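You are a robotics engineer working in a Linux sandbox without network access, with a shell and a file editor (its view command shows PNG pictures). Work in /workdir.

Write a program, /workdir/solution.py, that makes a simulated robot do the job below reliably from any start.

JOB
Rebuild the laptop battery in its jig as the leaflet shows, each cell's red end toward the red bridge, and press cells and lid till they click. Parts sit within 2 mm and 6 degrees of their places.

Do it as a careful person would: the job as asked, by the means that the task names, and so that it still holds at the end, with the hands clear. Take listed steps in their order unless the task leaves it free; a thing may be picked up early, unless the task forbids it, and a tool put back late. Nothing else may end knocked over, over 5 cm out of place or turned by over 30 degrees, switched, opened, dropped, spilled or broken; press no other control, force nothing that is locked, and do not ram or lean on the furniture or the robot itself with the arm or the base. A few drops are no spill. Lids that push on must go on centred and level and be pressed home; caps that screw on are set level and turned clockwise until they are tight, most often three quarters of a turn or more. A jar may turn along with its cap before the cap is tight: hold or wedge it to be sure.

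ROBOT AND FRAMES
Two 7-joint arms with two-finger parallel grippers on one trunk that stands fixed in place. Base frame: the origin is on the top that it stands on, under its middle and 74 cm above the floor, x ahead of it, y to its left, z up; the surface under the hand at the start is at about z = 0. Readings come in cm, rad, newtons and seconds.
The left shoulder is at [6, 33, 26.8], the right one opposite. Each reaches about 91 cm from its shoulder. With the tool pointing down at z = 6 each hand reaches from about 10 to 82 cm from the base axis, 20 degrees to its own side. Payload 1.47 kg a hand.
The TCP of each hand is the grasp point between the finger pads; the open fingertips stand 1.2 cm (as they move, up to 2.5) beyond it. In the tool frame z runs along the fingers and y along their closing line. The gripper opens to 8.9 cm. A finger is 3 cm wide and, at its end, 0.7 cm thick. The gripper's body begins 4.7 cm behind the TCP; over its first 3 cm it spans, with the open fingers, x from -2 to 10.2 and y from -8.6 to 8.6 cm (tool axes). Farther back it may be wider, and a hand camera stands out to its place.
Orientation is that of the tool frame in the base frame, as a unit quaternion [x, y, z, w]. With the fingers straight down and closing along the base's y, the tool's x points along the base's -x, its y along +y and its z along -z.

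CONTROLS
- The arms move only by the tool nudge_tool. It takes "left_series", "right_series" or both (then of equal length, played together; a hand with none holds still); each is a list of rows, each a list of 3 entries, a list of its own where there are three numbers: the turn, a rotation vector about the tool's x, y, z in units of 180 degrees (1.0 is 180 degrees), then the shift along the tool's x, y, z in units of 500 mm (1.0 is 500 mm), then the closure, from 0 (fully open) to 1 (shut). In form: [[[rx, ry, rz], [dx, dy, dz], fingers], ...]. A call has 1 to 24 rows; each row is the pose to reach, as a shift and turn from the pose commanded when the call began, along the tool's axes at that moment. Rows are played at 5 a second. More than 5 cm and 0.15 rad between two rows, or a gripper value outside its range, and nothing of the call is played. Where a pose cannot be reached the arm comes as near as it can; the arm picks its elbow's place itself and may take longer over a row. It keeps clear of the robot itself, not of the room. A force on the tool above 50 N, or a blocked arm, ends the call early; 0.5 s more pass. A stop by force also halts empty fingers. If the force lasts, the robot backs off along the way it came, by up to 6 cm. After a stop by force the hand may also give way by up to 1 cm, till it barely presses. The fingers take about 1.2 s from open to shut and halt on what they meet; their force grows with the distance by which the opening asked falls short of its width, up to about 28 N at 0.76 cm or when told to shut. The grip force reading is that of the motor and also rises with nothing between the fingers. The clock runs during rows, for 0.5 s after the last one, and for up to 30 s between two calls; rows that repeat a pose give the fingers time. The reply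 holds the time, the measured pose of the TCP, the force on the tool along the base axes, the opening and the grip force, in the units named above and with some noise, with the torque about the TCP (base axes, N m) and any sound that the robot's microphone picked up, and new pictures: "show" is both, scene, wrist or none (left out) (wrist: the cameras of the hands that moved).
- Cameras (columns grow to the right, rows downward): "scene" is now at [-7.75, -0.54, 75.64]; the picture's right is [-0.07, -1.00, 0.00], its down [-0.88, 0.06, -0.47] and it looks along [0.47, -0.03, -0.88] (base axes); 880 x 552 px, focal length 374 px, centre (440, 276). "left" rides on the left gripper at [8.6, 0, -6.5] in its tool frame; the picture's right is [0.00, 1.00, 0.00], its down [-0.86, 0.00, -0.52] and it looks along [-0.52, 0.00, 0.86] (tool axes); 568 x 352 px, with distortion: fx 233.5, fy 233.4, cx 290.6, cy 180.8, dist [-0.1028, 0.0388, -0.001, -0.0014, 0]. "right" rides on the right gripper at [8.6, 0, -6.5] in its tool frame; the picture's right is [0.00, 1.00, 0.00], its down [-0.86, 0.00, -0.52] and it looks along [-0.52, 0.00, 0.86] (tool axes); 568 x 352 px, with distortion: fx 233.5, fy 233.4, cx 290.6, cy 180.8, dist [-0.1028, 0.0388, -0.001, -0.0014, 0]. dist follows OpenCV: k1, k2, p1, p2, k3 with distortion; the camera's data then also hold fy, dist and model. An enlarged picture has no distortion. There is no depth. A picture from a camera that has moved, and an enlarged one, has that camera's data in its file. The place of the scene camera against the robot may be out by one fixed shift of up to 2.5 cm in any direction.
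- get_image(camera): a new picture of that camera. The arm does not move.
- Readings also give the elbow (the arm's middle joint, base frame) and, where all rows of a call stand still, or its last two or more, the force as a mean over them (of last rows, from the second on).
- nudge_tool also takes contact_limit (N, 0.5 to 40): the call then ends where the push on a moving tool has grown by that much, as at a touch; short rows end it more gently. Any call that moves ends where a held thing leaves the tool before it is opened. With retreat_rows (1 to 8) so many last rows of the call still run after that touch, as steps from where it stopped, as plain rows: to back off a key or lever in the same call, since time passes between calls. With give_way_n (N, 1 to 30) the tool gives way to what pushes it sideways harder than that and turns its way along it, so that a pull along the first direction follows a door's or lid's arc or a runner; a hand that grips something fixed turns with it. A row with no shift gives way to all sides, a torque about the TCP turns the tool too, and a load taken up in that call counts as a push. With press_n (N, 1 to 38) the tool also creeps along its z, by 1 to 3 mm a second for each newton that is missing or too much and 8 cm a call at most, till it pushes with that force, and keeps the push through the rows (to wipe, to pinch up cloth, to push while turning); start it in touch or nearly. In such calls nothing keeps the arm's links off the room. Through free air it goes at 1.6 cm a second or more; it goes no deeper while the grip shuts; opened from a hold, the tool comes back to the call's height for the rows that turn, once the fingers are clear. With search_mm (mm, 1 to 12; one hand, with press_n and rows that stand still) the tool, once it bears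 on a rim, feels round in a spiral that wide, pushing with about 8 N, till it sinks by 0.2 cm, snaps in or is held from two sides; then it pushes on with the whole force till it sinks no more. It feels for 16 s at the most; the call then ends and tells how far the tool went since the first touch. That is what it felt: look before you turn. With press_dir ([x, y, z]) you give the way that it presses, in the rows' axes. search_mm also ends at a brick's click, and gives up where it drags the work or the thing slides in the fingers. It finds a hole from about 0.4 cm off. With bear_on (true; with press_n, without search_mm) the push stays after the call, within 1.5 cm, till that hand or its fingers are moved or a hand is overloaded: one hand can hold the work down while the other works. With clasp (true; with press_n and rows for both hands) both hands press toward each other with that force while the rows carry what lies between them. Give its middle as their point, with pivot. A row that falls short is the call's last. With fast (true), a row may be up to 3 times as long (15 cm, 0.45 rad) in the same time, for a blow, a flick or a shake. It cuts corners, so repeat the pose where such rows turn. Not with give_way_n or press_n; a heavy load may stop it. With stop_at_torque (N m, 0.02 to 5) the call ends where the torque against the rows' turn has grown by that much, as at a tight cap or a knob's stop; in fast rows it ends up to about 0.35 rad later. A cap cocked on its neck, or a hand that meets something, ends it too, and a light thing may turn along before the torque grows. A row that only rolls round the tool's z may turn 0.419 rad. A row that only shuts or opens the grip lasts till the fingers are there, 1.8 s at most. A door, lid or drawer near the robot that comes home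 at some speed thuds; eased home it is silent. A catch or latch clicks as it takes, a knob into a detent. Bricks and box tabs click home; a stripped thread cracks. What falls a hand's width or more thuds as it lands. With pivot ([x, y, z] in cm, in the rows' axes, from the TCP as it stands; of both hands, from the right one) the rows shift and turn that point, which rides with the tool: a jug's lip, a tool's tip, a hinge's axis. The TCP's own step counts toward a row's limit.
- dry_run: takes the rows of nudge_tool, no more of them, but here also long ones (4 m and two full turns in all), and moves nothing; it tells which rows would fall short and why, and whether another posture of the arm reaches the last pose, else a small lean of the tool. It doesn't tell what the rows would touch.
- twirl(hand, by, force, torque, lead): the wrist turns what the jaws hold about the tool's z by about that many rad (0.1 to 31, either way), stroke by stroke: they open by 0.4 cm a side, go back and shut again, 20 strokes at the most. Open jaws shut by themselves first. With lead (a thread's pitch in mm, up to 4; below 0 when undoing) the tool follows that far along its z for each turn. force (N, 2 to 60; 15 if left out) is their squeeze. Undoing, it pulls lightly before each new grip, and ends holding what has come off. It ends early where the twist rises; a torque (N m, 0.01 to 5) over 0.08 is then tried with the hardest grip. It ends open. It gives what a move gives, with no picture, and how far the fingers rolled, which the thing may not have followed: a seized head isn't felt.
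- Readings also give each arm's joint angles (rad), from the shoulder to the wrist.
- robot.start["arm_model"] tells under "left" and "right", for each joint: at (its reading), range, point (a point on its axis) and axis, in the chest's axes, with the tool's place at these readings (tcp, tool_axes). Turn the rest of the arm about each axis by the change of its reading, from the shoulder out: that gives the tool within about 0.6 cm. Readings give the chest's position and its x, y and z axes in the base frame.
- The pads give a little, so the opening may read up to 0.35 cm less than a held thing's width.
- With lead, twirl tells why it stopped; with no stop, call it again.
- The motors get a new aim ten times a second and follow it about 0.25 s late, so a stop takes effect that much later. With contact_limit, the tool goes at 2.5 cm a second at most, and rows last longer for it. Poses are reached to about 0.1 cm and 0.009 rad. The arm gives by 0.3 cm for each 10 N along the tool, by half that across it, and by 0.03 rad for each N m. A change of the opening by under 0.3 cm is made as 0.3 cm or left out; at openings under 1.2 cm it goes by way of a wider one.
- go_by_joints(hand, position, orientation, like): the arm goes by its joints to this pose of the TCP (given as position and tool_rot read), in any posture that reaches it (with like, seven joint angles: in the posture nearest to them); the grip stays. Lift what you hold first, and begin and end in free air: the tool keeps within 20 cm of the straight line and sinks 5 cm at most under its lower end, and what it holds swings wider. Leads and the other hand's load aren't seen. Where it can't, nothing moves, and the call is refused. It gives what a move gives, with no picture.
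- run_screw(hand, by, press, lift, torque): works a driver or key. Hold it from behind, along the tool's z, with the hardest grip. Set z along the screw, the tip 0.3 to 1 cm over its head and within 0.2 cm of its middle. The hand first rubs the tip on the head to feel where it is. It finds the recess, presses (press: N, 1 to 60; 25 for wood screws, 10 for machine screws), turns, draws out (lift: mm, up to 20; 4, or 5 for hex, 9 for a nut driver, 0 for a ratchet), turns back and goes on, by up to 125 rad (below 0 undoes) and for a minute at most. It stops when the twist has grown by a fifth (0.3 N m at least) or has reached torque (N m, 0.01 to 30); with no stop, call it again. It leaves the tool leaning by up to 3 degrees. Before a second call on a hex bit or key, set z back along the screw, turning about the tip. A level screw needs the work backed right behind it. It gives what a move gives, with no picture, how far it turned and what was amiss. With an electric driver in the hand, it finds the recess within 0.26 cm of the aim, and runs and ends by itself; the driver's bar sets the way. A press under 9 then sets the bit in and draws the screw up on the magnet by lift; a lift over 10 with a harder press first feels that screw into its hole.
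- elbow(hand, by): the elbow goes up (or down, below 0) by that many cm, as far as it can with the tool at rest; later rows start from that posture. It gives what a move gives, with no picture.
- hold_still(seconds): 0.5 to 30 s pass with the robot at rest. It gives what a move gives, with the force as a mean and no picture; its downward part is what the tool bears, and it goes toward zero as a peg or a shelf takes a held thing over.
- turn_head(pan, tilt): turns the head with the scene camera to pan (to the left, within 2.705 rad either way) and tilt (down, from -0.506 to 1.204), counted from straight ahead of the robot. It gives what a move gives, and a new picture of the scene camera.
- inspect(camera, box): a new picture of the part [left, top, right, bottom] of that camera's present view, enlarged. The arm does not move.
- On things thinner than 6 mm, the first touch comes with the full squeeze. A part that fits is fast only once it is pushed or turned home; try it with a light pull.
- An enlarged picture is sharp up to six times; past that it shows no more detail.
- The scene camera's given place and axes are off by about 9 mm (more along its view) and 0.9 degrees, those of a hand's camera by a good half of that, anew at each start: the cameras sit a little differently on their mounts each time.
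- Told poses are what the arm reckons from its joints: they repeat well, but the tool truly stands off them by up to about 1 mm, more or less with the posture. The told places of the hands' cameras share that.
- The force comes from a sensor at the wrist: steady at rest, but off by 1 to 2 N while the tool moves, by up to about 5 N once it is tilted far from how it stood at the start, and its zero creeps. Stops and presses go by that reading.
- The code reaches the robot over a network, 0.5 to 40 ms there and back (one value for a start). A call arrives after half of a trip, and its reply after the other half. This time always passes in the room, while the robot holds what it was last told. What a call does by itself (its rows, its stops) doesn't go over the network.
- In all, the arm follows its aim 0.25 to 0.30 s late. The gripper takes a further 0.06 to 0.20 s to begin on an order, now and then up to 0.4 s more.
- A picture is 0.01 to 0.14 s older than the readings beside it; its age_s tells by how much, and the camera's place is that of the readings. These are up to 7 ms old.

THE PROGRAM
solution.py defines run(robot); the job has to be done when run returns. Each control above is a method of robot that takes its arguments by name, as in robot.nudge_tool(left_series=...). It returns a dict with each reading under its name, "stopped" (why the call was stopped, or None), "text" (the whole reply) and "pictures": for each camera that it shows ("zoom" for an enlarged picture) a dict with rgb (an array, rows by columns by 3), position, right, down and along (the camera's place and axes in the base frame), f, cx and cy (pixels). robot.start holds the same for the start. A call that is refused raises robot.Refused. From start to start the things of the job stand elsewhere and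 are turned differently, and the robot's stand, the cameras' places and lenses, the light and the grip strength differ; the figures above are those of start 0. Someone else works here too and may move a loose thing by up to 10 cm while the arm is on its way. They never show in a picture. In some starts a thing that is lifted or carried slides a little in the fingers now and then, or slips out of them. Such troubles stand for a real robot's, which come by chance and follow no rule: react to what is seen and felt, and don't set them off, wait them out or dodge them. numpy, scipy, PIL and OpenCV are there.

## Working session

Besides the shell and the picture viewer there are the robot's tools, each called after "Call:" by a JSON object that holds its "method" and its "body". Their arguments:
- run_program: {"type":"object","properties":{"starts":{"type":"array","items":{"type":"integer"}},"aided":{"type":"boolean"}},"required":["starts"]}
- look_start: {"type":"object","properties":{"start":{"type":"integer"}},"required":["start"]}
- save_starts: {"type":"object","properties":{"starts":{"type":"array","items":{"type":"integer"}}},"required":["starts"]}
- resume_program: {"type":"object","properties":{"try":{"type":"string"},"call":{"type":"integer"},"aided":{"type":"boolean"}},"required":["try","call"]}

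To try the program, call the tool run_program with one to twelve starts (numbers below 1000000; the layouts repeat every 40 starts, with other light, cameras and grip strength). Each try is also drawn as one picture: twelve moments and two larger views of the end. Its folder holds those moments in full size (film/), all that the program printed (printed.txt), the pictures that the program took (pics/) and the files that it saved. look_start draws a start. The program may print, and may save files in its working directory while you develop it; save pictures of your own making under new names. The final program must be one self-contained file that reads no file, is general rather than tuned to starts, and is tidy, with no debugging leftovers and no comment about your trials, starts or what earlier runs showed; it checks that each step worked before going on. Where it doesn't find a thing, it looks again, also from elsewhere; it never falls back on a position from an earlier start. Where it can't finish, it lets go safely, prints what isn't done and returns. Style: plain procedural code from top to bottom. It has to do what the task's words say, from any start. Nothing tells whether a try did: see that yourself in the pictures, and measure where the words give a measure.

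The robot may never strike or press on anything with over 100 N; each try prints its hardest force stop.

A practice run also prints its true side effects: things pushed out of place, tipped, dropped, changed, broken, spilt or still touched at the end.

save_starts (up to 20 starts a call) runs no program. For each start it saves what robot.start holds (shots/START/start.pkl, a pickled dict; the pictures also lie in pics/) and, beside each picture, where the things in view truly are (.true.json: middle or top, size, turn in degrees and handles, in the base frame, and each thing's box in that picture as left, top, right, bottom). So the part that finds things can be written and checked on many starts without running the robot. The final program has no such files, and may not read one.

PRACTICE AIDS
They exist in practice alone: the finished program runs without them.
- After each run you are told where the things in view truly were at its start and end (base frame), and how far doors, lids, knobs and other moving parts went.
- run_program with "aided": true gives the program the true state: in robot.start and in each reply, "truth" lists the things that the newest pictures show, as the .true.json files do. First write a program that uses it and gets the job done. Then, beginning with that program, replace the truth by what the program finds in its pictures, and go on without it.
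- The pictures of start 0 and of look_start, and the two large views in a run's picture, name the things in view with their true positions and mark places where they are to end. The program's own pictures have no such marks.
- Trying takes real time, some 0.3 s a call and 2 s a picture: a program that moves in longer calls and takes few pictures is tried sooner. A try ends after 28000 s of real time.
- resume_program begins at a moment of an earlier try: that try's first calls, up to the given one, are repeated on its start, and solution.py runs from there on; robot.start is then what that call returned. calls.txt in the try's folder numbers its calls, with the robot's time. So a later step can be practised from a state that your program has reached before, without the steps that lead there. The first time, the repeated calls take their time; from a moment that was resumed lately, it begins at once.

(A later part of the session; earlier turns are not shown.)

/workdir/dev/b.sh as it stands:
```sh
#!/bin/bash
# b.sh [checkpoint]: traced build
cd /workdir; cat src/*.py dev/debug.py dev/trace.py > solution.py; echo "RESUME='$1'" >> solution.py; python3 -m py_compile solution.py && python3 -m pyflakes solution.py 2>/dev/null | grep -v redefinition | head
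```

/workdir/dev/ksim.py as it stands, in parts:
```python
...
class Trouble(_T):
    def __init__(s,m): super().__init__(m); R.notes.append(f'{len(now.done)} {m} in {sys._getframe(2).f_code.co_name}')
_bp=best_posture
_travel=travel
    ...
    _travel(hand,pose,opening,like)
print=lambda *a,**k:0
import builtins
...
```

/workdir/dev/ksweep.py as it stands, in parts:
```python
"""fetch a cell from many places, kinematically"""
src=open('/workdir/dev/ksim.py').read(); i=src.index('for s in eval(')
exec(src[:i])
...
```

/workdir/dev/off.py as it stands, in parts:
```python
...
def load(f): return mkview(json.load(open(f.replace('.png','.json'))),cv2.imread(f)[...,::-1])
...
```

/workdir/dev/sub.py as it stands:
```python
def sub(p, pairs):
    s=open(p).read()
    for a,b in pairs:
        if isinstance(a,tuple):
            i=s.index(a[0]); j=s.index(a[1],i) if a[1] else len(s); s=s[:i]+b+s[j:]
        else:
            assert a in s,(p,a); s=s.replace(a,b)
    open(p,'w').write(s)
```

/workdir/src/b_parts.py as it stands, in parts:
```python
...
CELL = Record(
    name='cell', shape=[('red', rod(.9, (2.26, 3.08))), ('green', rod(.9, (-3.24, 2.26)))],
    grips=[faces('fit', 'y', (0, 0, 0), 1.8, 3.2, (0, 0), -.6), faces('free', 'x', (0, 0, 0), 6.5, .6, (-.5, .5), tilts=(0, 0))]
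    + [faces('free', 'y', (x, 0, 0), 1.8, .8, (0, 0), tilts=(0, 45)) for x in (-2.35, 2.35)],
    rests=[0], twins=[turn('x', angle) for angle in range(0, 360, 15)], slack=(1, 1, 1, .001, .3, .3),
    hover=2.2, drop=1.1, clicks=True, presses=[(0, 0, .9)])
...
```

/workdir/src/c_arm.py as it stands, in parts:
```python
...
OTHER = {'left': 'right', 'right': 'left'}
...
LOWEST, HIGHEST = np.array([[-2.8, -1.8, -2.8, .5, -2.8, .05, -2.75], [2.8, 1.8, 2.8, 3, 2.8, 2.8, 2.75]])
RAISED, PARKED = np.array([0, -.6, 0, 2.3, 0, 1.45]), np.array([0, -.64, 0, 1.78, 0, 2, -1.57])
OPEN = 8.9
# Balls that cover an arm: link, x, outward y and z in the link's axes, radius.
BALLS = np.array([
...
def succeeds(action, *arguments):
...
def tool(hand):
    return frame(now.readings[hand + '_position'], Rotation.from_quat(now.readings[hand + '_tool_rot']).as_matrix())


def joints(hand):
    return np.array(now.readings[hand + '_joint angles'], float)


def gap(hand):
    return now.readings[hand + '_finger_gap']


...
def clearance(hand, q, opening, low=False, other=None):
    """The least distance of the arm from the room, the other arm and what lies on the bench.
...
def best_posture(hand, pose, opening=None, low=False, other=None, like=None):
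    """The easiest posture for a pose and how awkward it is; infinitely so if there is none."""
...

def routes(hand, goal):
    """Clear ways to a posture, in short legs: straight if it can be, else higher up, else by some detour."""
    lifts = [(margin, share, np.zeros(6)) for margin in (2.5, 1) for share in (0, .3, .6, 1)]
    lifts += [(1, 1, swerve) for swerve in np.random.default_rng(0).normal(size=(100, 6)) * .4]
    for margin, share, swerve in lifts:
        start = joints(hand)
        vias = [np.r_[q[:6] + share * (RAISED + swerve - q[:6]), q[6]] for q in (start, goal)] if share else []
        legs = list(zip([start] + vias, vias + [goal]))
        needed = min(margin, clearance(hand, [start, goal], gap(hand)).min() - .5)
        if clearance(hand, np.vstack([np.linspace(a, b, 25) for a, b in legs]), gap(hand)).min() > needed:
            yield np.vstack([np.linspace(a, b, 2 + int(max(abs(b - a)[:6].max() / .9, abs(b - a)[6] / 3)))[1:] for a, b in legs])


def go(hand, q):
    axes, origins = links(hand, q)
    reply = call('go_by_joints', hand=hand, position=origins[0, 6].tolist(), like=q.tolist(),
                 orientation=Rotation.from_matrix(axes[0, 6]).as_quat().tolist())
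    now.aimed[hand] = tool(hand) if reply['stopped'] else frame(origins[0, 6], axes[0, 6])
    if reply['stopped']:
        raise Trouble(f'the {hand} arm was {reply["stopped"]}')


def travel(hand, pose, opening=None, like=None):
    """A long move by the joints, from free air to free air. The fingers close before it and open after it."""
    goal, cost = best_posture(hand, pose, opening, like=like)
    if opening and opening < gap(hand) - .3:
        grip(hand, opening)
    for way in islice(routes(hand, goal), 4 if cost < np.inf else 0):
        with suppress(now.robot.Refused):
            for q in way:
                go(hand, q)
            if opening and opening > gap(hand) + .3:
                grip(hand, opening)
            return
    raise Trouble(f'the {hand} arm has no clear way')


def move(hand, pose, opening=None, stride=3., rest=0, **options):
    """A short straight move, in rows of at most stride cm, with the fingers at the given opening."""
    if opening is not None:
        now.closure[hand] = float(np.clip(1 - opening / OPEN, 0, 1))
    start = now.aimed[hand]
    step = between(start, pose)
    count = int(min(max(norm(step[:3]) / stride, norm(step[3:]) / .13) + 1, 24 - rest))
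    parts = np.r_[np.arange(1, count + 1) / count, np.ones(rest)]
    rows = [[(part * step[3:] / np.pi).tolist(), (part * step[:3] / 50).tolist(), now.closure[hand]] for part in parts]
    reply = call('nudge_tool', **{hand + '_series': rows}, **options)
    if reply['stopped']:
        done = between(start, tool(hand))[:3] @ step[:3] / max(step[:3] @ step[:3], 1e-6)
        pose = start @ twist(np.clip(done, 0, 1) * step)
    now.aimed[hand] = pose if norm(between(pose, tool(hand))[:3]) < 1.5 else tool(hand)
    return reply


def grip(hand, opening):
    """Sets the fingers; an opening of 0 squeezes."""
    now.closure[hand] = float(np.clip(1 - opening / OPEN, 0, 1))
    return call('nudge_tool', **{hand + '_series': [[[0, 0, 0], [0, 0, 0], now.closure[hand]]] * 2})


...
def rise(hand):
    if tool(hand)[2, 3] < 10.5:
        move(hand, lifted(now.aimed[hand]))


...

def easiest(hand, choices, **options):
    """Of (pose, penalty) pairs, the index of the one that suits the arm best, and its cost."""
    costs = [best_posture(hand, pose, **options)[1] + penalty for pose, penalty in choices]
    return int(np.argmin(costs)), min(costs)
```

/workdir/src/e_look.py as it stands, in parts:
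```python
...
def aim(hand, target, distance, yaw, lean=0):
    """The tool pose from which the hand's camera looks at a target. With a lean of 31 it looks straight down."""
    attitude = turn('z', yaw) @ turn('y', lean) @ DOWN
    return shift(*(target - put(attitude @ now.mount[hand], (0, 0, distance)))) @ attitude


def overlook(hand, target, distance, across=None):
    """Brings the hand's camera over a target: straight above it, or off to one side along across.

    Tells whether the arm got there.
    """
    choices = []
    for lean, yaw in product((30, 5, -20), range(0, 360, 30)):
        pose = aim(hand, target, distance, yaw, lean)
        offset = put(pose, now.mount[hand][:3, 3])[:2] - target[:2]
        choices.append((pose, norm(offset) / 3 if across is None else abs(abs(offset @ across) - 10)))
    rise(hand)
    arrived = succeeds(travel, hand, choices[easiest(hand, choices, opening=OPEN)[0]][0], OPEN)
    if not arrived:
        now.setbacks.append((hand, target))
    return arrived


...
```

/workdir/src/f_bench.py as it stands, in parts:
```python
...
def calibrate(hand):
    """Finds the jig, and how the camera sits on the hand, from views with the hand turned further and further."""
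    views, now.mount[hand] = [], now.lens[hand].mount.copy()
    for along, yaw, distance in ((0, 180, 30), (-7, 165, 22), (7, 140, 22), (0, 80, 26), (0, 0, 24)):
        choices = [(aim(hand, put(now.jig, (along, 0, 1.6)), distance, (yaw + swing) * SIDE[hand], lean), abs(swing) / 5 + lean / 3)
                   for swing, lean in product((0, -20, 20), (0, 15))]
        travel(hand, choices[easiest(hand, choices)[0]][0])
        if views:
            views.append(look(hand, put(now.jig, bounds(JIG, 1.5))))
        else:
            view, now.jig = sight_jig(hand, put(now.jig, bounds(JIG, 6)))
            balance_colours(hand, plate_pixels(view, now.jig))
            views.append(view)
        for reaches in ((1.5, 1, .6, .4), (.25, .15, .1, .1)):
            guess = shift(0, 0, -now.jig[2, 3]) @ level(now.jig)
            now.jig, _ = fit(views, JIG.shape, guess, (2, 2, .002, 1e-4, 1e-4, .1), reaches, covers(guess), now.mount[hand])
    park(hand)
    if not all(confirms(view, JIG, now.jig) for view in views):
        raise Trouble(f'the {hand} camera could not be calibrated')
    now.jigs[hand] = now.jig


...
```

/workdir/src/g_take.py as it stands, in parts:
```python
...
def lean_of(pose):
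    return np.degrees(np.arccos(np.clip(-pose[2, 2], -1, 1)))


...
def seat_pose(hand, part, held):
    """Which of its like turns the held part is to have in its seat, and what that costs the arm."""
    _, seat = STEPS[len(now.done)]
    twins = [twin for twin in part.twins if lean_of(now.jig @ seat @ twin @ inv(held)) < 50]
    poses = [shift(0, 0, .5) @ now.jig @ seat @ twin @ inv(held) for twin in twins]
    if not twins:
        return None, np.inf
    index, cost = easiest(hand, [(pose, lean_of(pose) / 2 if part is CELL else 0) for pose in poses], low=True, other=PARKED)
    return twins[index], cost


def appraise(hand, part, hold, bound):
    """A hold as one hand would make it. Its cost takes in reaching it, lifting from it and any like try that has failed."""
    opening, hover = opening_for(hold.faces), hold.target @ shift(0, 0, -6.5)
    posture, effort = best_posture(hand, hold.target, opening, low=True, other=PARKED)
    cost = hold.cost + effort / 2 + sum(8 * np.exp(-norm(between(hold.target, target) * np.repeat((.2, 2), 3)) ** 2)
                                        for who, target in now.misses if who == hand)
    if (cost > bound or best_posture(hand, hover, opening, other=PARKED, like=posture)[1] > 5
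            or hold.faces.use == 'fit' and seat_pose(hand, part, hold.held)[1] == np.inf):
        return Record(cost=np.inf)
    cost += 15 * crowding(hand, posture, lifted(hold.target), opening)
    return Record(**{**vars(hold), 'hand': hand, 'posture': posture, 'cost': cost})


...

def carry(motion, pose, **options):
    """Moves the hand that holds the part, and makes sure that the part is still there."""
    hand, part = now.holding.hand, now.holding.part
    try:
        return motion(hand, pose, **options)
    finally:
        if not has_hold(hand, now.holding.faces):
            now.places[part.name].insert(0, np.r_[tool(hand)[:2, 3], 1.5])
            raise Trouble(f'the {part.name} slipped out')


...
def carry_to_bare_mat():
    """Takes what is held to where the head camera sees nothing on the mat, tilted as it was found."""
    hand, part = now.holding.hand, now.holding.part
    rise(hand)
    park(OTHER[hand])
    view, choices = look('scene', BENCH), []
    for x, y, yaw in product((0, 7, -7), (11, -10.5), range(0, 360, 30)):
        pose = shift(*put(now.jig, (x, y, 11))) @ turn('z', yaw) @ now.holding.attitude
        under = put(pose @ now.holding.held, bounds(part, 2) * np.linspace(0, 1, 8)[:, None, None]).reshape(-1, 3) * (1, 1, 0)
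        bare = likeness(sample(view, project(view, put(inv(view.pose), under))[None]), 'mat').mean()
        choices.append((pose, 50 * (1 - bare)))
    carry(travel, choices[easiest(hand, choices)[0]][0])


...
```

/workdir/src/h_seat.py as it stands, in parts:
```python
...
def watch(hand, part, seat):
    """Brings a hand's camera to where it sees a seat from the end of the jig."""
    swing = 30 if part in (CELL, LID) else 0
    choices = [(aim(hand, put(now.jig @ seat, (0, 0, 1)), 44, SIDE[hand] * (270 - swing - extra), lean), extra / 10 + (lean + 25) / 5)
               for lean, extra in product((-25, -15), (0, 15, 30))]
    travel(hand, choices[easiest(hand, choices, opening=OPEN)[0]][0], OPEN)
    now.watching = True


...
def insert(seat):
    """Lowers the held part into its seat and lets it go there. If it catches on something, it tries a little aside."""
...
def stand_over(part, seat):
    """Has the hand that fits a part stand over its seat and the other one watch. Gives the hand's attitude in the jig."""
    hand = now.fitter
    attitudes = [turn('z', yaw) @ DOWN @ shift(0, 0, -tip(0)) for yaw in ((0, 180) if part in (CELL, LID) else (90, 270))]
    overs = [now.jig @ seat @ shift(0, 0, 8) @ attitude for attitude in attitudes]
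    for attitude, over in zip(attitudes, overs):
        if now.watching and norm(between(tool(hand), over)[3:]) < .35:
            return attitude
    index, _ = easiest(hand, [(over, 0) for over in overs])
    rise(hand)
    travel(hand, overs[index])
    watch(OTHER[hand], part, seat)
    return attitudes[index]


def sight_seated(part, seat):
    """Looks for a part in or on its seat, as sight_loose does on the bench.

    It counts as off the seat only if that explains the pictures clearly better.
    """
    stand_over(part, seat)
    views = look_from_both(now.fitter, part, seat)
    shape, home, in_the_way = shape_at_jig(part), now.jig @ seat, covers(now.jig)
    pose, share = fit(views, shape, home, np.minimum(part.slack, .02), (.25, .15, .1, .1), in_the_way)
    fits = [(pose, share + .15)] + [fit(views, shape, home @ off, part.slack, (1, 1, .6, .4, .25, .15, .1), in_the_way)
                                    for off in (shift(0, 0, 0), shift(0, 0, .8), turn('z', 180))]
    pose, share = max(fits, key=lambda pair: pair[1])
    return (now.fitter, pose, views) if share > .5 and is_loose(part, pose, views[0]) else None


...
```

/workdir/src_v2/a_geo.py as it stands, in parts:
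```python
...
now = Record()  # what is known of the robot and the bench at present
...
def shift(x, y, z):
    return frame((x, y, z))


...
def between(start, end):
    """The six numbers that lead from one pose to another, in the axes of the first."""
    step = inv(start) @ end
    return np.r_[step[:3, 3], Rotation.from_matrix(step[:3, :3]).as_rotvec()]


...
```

```bash
cd /workdir && cat > /tmp/e.py <<'EOF'
import sys; sys.path.insert(0,'dev')
from sub import sub
sub('src/c_arm.py',[
(("def travel(hand, pose","def move("),'''def travel_to_any(hand, choices, opening=None, like=None):
    """A long move by the joints, from free air to free air. The fingers close before it and open after it.

    Of the (pose, penalty) choices it takes the easiest to which there is a clear way.
    """
    goals = [(*best_posture(hand, pose, opening, like=like), penalty) for pose, penalty in choices]
    if opening and opening < gap(hand) - .3:
        grip(hand, opening)
    for goal, cost, _ in sorted(goals, key=lambda goal: goal[1] + goal[2])[:12]:
        for way in islice(routes(hand, goal), 4 if cost < np.inf else 0):
            with suppress(now.robot.Refused):
                for q in way:
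                    go(hand, q)
                if opening and opening > gap(hand) + .3:
                    grip(hand, opening)
                return
    raise Trouble(f'the {hand} arm has no clear way')


def travel(hand, pose, opening=None, like=None):
    travel_to_any(hand, [(pose, 0)], opening, like)


'''),
(("\n\ndef easiest(",None),"\n"),
])
sub('src/e_look.py',[
("""    for lean, yaw in product((30, 5, -20), range(0, 360, 30)):
        pose = aim(hand, target, distance, yaw, lean)
""","""    for farther, lean, yaw in product((0, 10), (30, 5, -20), range(0, 360, 30)):
        pose = aim(hand, target, distance + farther, yaw, lean)
"""),
("choices.append((pose, norm(offset) / 3 if across is None else abs(abs(offset @ across) - 10)))",
 "choices.append((pose, farther / 2 + (norm(offset) / 3 if across is None else abs(abs(offset @ across) - 10))))"),
("succeeds(travel, hand, choices[easiest(hand, choices, opening=OPEN)[0]][0], OPEN)","succeeds(travel_to_any, hand, choices, OPEN)"),
])
sub('src/f_bench.py',[("travel(hand, choices[easiest(hand, choices)[0]][0])","travel_to_any(hand, choices)")])
sub('src/g_take.py',[
("carry(travel, choices[easiest(hand, choices)[0]][0])","carry(travel_to_any, choices)"),
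("def carry(motion, pose, **options):","def carry(motion, goal, **options):"),
("return motion(hand, pose, **options)","return motion(hand, goal, **options)"),
(("    twins = [twin for twin in part.twins if lean_of","def appraise"),'''    best = None, np.inf
    for twin in part.twins:
        pose = shift(0, 0, .5) @ now.jig @ seat @ twin @ inv(held)
        if lean_of(pose) < 50:
            cost = best_posture(hand, pose, low=True, other=PARKED)[1] + (lean_of(pose) / 2 if part is CELL else 0)
            best = min(best, (twin, cost), key=lambda pair: pair[1])
    return best


'''),
])
sub('src/h_seat.py',[
("travel(hand, choices[easiest(hand, choices, opening=OPEN)[0]][0], OPEN)","travel_to_any(hand, choices, OPEN)"),
(("    for attitude, over in zip(attitudes, overs):","def sight_seated"),'''    if not now.watching or min(norm(between(tool(hand), over)[3:]) for over in overs) > .35:
        rise(hand)
        travel_to_any(hand, [(over, 0) for over in overs])
        watch(OTHER[hand], part, seat)
    return attitudes[np.argmin([norm(between(tool(hand), over)[3:]) for over in overs])]


'''),
])
sub('dev/ksim.py',[(("_bp=best_posture","print=lambda"),"")])
EOF
python3 /tmp/e.py; grep -n easiest src/*.py; tail -c 200 src/c_arm.py | cat -A | tail -5; (timeout 570 python3 dev/ksweep.py 4 1 70 > /tmp/k0.txt 2>&1 & timeout 570 python3 dev/ksweep.py 19 2 70 > /tmp/k1.txt 2>&1; wait); cat /tmp/k0.txt /tmp/k1.txt
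```

```text
src/c_arm.py:125:    """The easiest posture for a pose and how awkward it is; infinitely so if there is none."""
src/c_arm.py:170:    Of the (pose, penalty) choices it takes the easiest to which there is a clear way.
src/g_take.py:190:    """Poses in the air for the held part, each with the other hand's hold on it, the easiest for both arms first."""
$
def park_both():$
    for hand in SIDE:$
        park(hand)$
$
jig [30.8, -5.2, 2.0] wall 54.3
FAIL (10,47,52) 5s calls 27  | neither hand has a way to take cell in pick_up ; neither hand has a way to take cell in pick_up ; neither hand has a way to take cell in pick_up
OK   (4,20,173) 6s calls 38 r11 r2 | right arm has no clear way in travel ; r leaf21 -0.8 z2 put_down
FAIL (-2,23,165) 104s calls 48  | left arm has no clear way in travel ; right arm has no clear way in travel ; right arm has no clear way in travel ; right arm has no clear way in travel ; right arm has no clear way in travel ; right 
FAIL (-1,29,127) 95s calls 37  | right arm has no clear way in travel ; right arm has no clear way in travel ; right arm has no clear way in travel ; right arm has no clear way in travel ; right arm has no clear way in travel ; right
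OK   (10,22,91) 3s calls 36 l8 l2 | l table21 -0.3 z2 put_down
OK   (19,43,170) 2s calls 29 l8 l2 | l table21 -0.3 z2 put_down
OK   (1,14,114) 17s calls 45 r13 l2 | left arm has no clear way in travel ; left arm has no clear way in travel ; right arm has no clear way in travel ; right arm has no clear way in travel
FAIL (-3,7,152) 141s calls 33  | left arm has no clear way in travel ; right arm has no clear way in travel ; right arm has no clear way in travel ; right arm has no clear way in travel ; left arm has no clear way in travel ; left ar
OK   (2,15,83) 8s calls 40 r10 l2 | left arm has no clear way in travel
FAIL (2,49,93) 9s calls 18  | neither hand has a way to take cell in pick_up ; neither hand has a way to take cell in pick_up ; neither hand has a way to take cell in pick_up
OK   (7,21,6) 8s calls 33 r20 l2 | right arm has no clear way in travel ; r robot -0.5 z11 carry
FAIL (9,48,103) 5s calls 27  | neither hand has a way to take cell in pick_up ; neither hand has a way to take cell in pick_up ; neither hand has a way to take cell in pick_up
OK   (19,34,37) 2s calls 30 l8 l2 | l leaf21 -0.7 z2 put_down
FAIL (-1,48,14) 73s calls 23  | left arm has no clear way in travel ; left arm has no clear way in travel ; left arm has no clear way in travel ; left arm has no clear way in travel ; left arm has no clear way in travel ; left arm h
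jig [25.8, -5.2, 2.0] wall 54.3
OK   (4,9,113) 5s calls 34 l10 l2 | left arm has no clear way in travel
FAIL (13,48,66) 4s calls 36  | neither hand has a way to take cell in pick_up ; neither hand has a way to take cell in pick_up ; neither hand has a way to take cell in pick_up
FAIL (10,44,99) 5s calls 27  | neither hand has a way to take cell in pick_up ; neither hand has a way to take cell in pick_up ; neither hand has a way to take cell in pick_up
FAIL (5,46,170) 5s calls 18  | neither hand has a way to take cell in pick_up ; neither hand has a way to take cell in pick_up ; neither hand has a way to take cell in pick_up
FAIL (2,43,65) 22s calls 18  | neither hand has a way to take cell in pick_up ; neither hand has a way to take cell in pick_up ; neither hand has a way to take cell in pick_up
FAIL (8,44,41) 5s calls 30  | neither hand has a way to take cell in pick_up ; neither hand has a way to take cell in pick_up ; neither hand has a way to take cell in pick_up
OK   (5,22,78) 5s calls 37 r27 r2 | r robot -0.6 z11 carry
FAIL (8,44,121) 5s calls 30  | neither hand has a way to take cell in pick_up ; neither hand has a way to take cell in pick_up ; neither hand has a way to take cell in pick_up
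FAIL (7,48,33) 4s calls 27  | neither hand has a way to take cell in pick_up ; neither hand has a way to take cell in pick_up ; neither hand has a way to take cell in pick_up
OK   (-1,18,176) 25s calls 38 l12 l2 | left arm has no clear way in travel ; right arm has no clear way in travel ; right arm has no clear way in travel ; right arm has no clear way in travel ; right arm has no clear way in travel ; left a
FAIL (10,48,82) 5s calls 27  | neither hand has a way to take cell in pick_up ; neither hand has a way to take cell in pick_up ; neither hand has a way to take cell in pick_up
FAIL (4,46,102) 5s calls 18  | neither hand has a way to take cell in pick_up ; neither hand has a way to take cell in pick_up ; neither hand has a way to take cell in pick_up
OK   (-3,9,4) 27s calls 40 r13 l3 | left arm has no clear way in travel ; left arm has no clear way in travel ; right arm has no clear way in travel ; right arm has no clear way in travel ; left arm has no clear way in travel ; left arm
FAIL (-2,15,132) 103s calls 35  | left arm has no clear way in travel ; right arm has no clear way in travel ; right arm has no clear way in travel ; right arm has no clear way in travel ; left arm has no clear way in travel ; left ar
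OK   (2,18,61) 7s calls 43 l13 r2 | left arm has no clear way in travel ; l table24 -0.6 z2 put_down
FAIL (-2,49,41) 19s calls 42  | neither hand has a way to take cell in pick_up ; neither hand has a way to take cell in pick_up ; neither hand has a way to take cell in pick_up
OK   (-1,7,43) 68s calls 41 r48 r2 | left arm has no clear way in travel ; right arm has no clear way in travel ; right arm has no clear way in travel ; right arm has no clear way in travel ; left arm has no clear way in travel ; right a
FAIL (7,49,38) 5s calls 27  | neither hand has a way to take cell in pick_up ; neither hand has a way to take cell in pick_up ; neither hand has a way to take cell in pick_up
Traceback (most recent call last):
  File "/workdir/dev/ksweep.py", line 19, in <module>
    try: fetch(part,*find(part)); good=True; break
         ~~~~~^^^^^^^^^^^^^^^^^^
  File "/workdir/src/g_take.py", line 255, in fetch
    pick_up(part, hand, pose, views)
    ~~~~~~~^^^^^^^^^^^^^^^^^^^^^^^^^
  File "/workdir/src/g_take.py", line 158, in pick_up
    hold = choose_hold(hand, part, pose, views[0])
  File "/workdir/src/g_take.py", line 111, in choose_hold
    raise Trouble(f'neither hand has a way to take the {part.name}')
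Trouble: neither hand has a way to take the cell

During handling of the above exception, another exception occurred:

Traceback (most recent call last):
  File "/workdir/dev/ksweep.py", line 22, in <module>
    park_both()
    ~~~~~~~~~^^
  File "/workdir/src/c_arm.py", line 234, in park_both
    park(hand)
    ~~~~^^^^^^
  File "/workdir/src/c_arm.py", line 229, in park
    travel(hand, pose)
    ~~~~~~^^^^^^^^^^^^
  File "/workdir/src/c_arm.py", line 187, in travel
    travel_to_any(hand, [(pose, 0)], opening, like)
    ~~~~~~~~~~~~~^^^^^^^^^^^^^^^^^^^^^^^^^^^^^^^^^^
  File "/workdir/src/c_arm.py", line 183, in travel_to_any
    raise Trouble(f'the {hand} arm has no clear way')
Trouble: the left arm has no clear way
```

```bash
cd /workdir && cat > /tmp/e.py <<'EOF'
import sys; sys.path.insert(0,'dev')
from sub import sub
sub('src/c_arm.py',[
(("def routes(hand, goal):","def go(hand"),'''def is_clear(hand, start, end, needed):
    return clearance(hand, np.linspace(start, end, 25), gap(hand)).min() > needed


def exits(hand, q, needed, detours):
    """Some postures that are reached straight from one: itself, ever higher ones, then some off to the side."""
    raised = np.r_[RAISED, q[6]]
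    vias = [q + share * (raised - q) for share in (0, .3, .6, 1)]
    vias += [np.clip(q + .6 * (raised - q) + swerve, LOWEST + .1, HIGHEST - .1)
             for swerve in np.random.default_rng(0).normal(size=(detours, 7)) * .4]
    return list(islice((via for via in vias if is_clear(hand, q, via, needed)), 10))


def routes(hand, goal):
    """Clear ways to a posture, in short legs, the shortest first."""
    start = joints(hand)
    for margin, detours in ((2.5, 0), (1, 0), (1, 200)):
        needed = min(margin, clearance(hand, [start, goal], gap(hand)).min() - .5)
        ways = product([start], exits(hand, start, needed, detours), exits(hand, goal, needed, detours), [goal])
        for way in sorted(ways, key=lambda way: norm(np.diff(way, axis=0), axis=1).sum()):
            if is_clear(hand, way[1], way[2], needed):
                yield np.vstack([np.linspace(a, b, 1 + int(np.ceil((abs(b - a) / STRIDE).max())))[1:] for a, b in zip(way, way[1:])])


'''),
("OPEN = 8.9\n","STRIDE = np.array([.9] * 6 + [3])\nOPEN = 8.9\n"),
])
EOF
python3 /tmp/e.py; python3 - <<'EOF'
import json,glob
import numpy as np
P=[]
for s in range(40):
    T=json.load(open(f'/workdir/shots/{s}/pics/000_scene.true.json'))['things']
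    c=[t for t in T if t['name']=='battery shell'][0]['centre']
    P+=[(s,*t['centre'][:2],c[1]+59.5) for t in T if t['name']=='round cell']
P=np.array(P); print(len(P),P[:,1].min(),P[:,1].max(),P[:,2].min(),P[:,2].max())
print(P[(P[:,1]<24)&(P[:,2]>30)].round()); print(P[P[:,1]<13].round())
EOF
(timeout 500 python3 dev/ksweep.py 4 1 70 > /tmp/k0.txt 2>&1 & timeout 500 python3 dev/ksweep.py 19 2 70 > /tmp/k1.txt 2>&1; wait); cat /tmp/k0.txt /tmp/k1.txt | sed 's/ has no clear way in travel_to_any/ noway/g' | cut -c1-130
```

```text
240 7.9 54.4 5.5 47.4
[[ 3. 23. 33. 59.]
 [14. 18. 34. 54.]
 [20. 22. 44. 59.]
 [30. 23. 39. 64.]
 [32. 20. 43. 64.]
 [35. 20. 31. 59.]]
[[19.  8. 21. 54.]
 [21.  9. 13. 54.]
 [25. 12. 15. 54.]
 [27. 12. 26. 49.]]
jig [30.8, -5.2, 2.0] wall 54.3
FAIL (10,47,52) 7s calls 27  | neither hand has a way to take cell in pick_up ; neither hand has a way to take cell in pick_up ; n
OK   (4,20,173) 11s calls 35 r11 r2 | right arm has no clear way in travel ; r leaf21 -0.8 z2 put_down
FAIL (-2,23,165) 143s calls 36  | left arm has no clear way in travel ; right arm has no clear way in travel ; right arm has no cl
FAIL (-1,29,127) 121s calls 25  | right arm has no clear way in travel ; right arm has no clear way in travel ; right arm has no c
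OK   (10,22,91) 6s calls 32 l8 l2 | l table21 -0.3 z2 put_down
OK   (19,43,170) 4s calls 29 l8 l2 | l table21 -0.3 z2 put_down
OK   (1,14,114) 16s calls 40 r9 r2 | left arm has no clear way in travel ; left arm has no clear way in travel ; right arm has no 
OK   (-3,7,152) 12s calls 19 r8 | left arm has no clear way in travel
OK   (2,15,83) 11s calls 38 r10 l2 | left arm has no clear way in travel
FAIL (2,49,93) 9s calls 15  | neither hand has a way to take cell in pick_up ; neither hand has a way to take cell in pick_up ; ne
OK   (7,21,6) 9s calls 33 r20 l2 | right arm has no clear way in travel ; r robot -0.5 z11 carry
FAIL (9,48,103) 7s calls 27  | neither hand has a way to take cell in pick_up ; neither hand has a way to take cell in pick_up ; n
OK   (19,34,37) 4s calls 30 l8 l2 | l leaf21 -0.7 z2 put_down
jig [25.8, -5.2, 2.0] wall 54.3
OK   (4,9,113) 7s calls 32 l10 l2 | left arm has no clear way in travel
FAIL (13,48,66) 7s calls 30  | neither hand has a way to take cell in pick_up ; neither hand has a way to take cell in pick_up ; n
FAIL (10,44,99) 7s calls 24  | neither hand has a way to take cell in pick_up ; neither hand has a way to take cell in pick_up ; n
FAIL (5,46,170) 6s calls 18  | neither hand has a way to take cell in pick_up ; neither hand has a way to take cell in pick_up ; n
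FAIL (2,43,65) 16s calls 21  | neither hand has a way to take cell in pick_up ; neither hand has a way to take cell in pick_up ; n
FAIL (8,44,41) 7s calls 24  | neither hand has a way to take cell in pick_up ; neither hand has a way to take cell in pick_up ; ne
OK   (5,22,78) 7s calls 33 r27 r2 | r robot -0.6 z11 carry
FAIL (8,44,121) 8s calls 24  | neither hand has a way to take cell in pick_up ; neither hand has a way to take cell in pick_up ; n
FAIL (7,48,33) 7s calls 27  | neither hand has a way to take cell in pick_up ; neither hand has a way to take cell in pick_up ; ne
OK   (-1,18,176) 13s calls 35 r10 r2 | left arm has no clear way in travel
FAIL (10,48,82) 6s calls 27  | neither hand has a way to take cell in pick_up ; neither hand has a way to take cell in pick_up ; n
FAIL (4,46,102) 6s calls 18  | neither hand has a way to take cell in pick_up ; neither hand has a way to take cell in pick_up ; n
OK   (-3,9,4) 39s calls 38 r13 l3 | left arm has no clear way in travel ; left arm has no clear way in travel ; right arm has no c
OK   (-2,15,132) 6s calls 22 r7 | left arm has no clear way in travel
OK   (2,18,61) 9s calls 37 l13 r2 | left arm has no clear way in travel ; l table24 -0.6 z2 put_down
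FAIL (-2,49,41) 16s calls 30  | neither hand has a way to take cell in pick_up ; neither hand has a way to take cell in pick_up ; 
OK   (-1,7,43) 12s calls 36 r11 r2 | left arm has no clear way in travel
FAIL (7,49,38) 6s calls 27  | neither hand has a way to take cell in pick_up ; neither hand has a way to take cell in pick_up ; ne
FAIL (-3,45,62) 22s calls 30  | neither hand has a way to take cell in pick_up ; neither hand has a way to take cell in pick_up ; 
OK   (1,15,25) 7s calls 22 r8 | left arm has no clear way in travel ; left arm has no clear way in travel
OK   (15,43,40) 5s calls 33 l48 l2 | l robot -1.6 z11 carry
OK   (15,45,97) 3s calls 30 l9 l2 | l table21 -0.7 z2 put_down
OK   (4,20,141) 6s calls 32 l9 l2 | l table21 -0.3 z2 put_down
OK   (3,19,128) 5s calls 33 l8 l2 | l table21 -0.3 z2 put_down
FAIL (2,19,65) 68s calls 32  | left arm has no clear way in travel ; left arm has no clear way in travel ; left arm has no clear w
OK   (1,17,35) 10s calls 35 l9 l2 | left arm has no clear way in travel ; left arm has no clear way in travel
OK   (3,23,153) 7s calls 32 l13 l2 | l leaf21 -0.4 z2 put_down
OK   (-2,9,116) 11s calls 39 r11 r2 | left arm has no clear way in travel
OK   (-2,11,100) 17s calls 37 r10 r2 | left arm has no clear way in travel
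OK   (-2,22,93) 22s calls 42 r13 r2 | left arm has no clear way in travel ; left arm has no clear way in travel ; right arm has no
FAIL (5,47,39) 11s calls 15  | neither hand has a way to take cell in pick_up ; neither hand has a way to take cell in pick_up ; n
56 of 70
```

```bash
cd /workdir && (timeout 550 python3 dev/ksim.py "range(0,40,2)" 300 > /tmp/k0.txt 2>&1 & timeout 550 python3 dev/ksim.py "range(1,40,2)" 300 > /tmp/k1.txt 2>&1; wait); cat /tmp/k0.txt /tmp/k1.txt | sort -n | awk -F'|' '{split($1,a," "); printf "%s:%s/%s/%s ", a[1],a[3],a[5],a[7]; if (length($2)>2) print "\n   " $2}'; dev/b.sh; rm -rf src_v3; cp -r src src_v3; ls
```

```text
0:12/316/80 1:12/325/79 2:12/321/84 3:12/312/77 4:12/317/85 5:12/318/82 6:12/310/77 7:12/317/82 8:12/313/82 9:12/324/78 10:12/332/82 11:12/311/77 12:12/310/80 13:12/335/90 14:12/334/81 15:12/313/82 16:12/317/79 
    7 l wall8 -0.2 z3 grasp
17:12/327/89 18:12/314/78 19:12/354/89 
    8 l table21 -0.3 z2 put_down ; 9 l wall8 -0.4 z11 carry
20:12/312/76 21:12/343/89 22:12/341/91 23:12/310/80 24:12/327/91 
    6 r other -0.2 z11 carry
25:12/314/81 26:12/323/85 27:12/336/85 
    5 l table21 -0.3 z2 put_down
28:12/345/90 
    6 l table21 -0.3 z2 put_down
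29:12/322/80 30:12/310/76 31:12/323/87 32:12/314/78 33:12/327/82 34:12/316/82 35:12/311/75 36:12/315/81 37:12/313/78 38:12/335/87 39:12/332/82 
    6 l table21 -0.3 z2 put_down
__pycache__
dev
pics
runs
shots
solution.py
src
src_v1
src_v2
src_v3
start0
view
```

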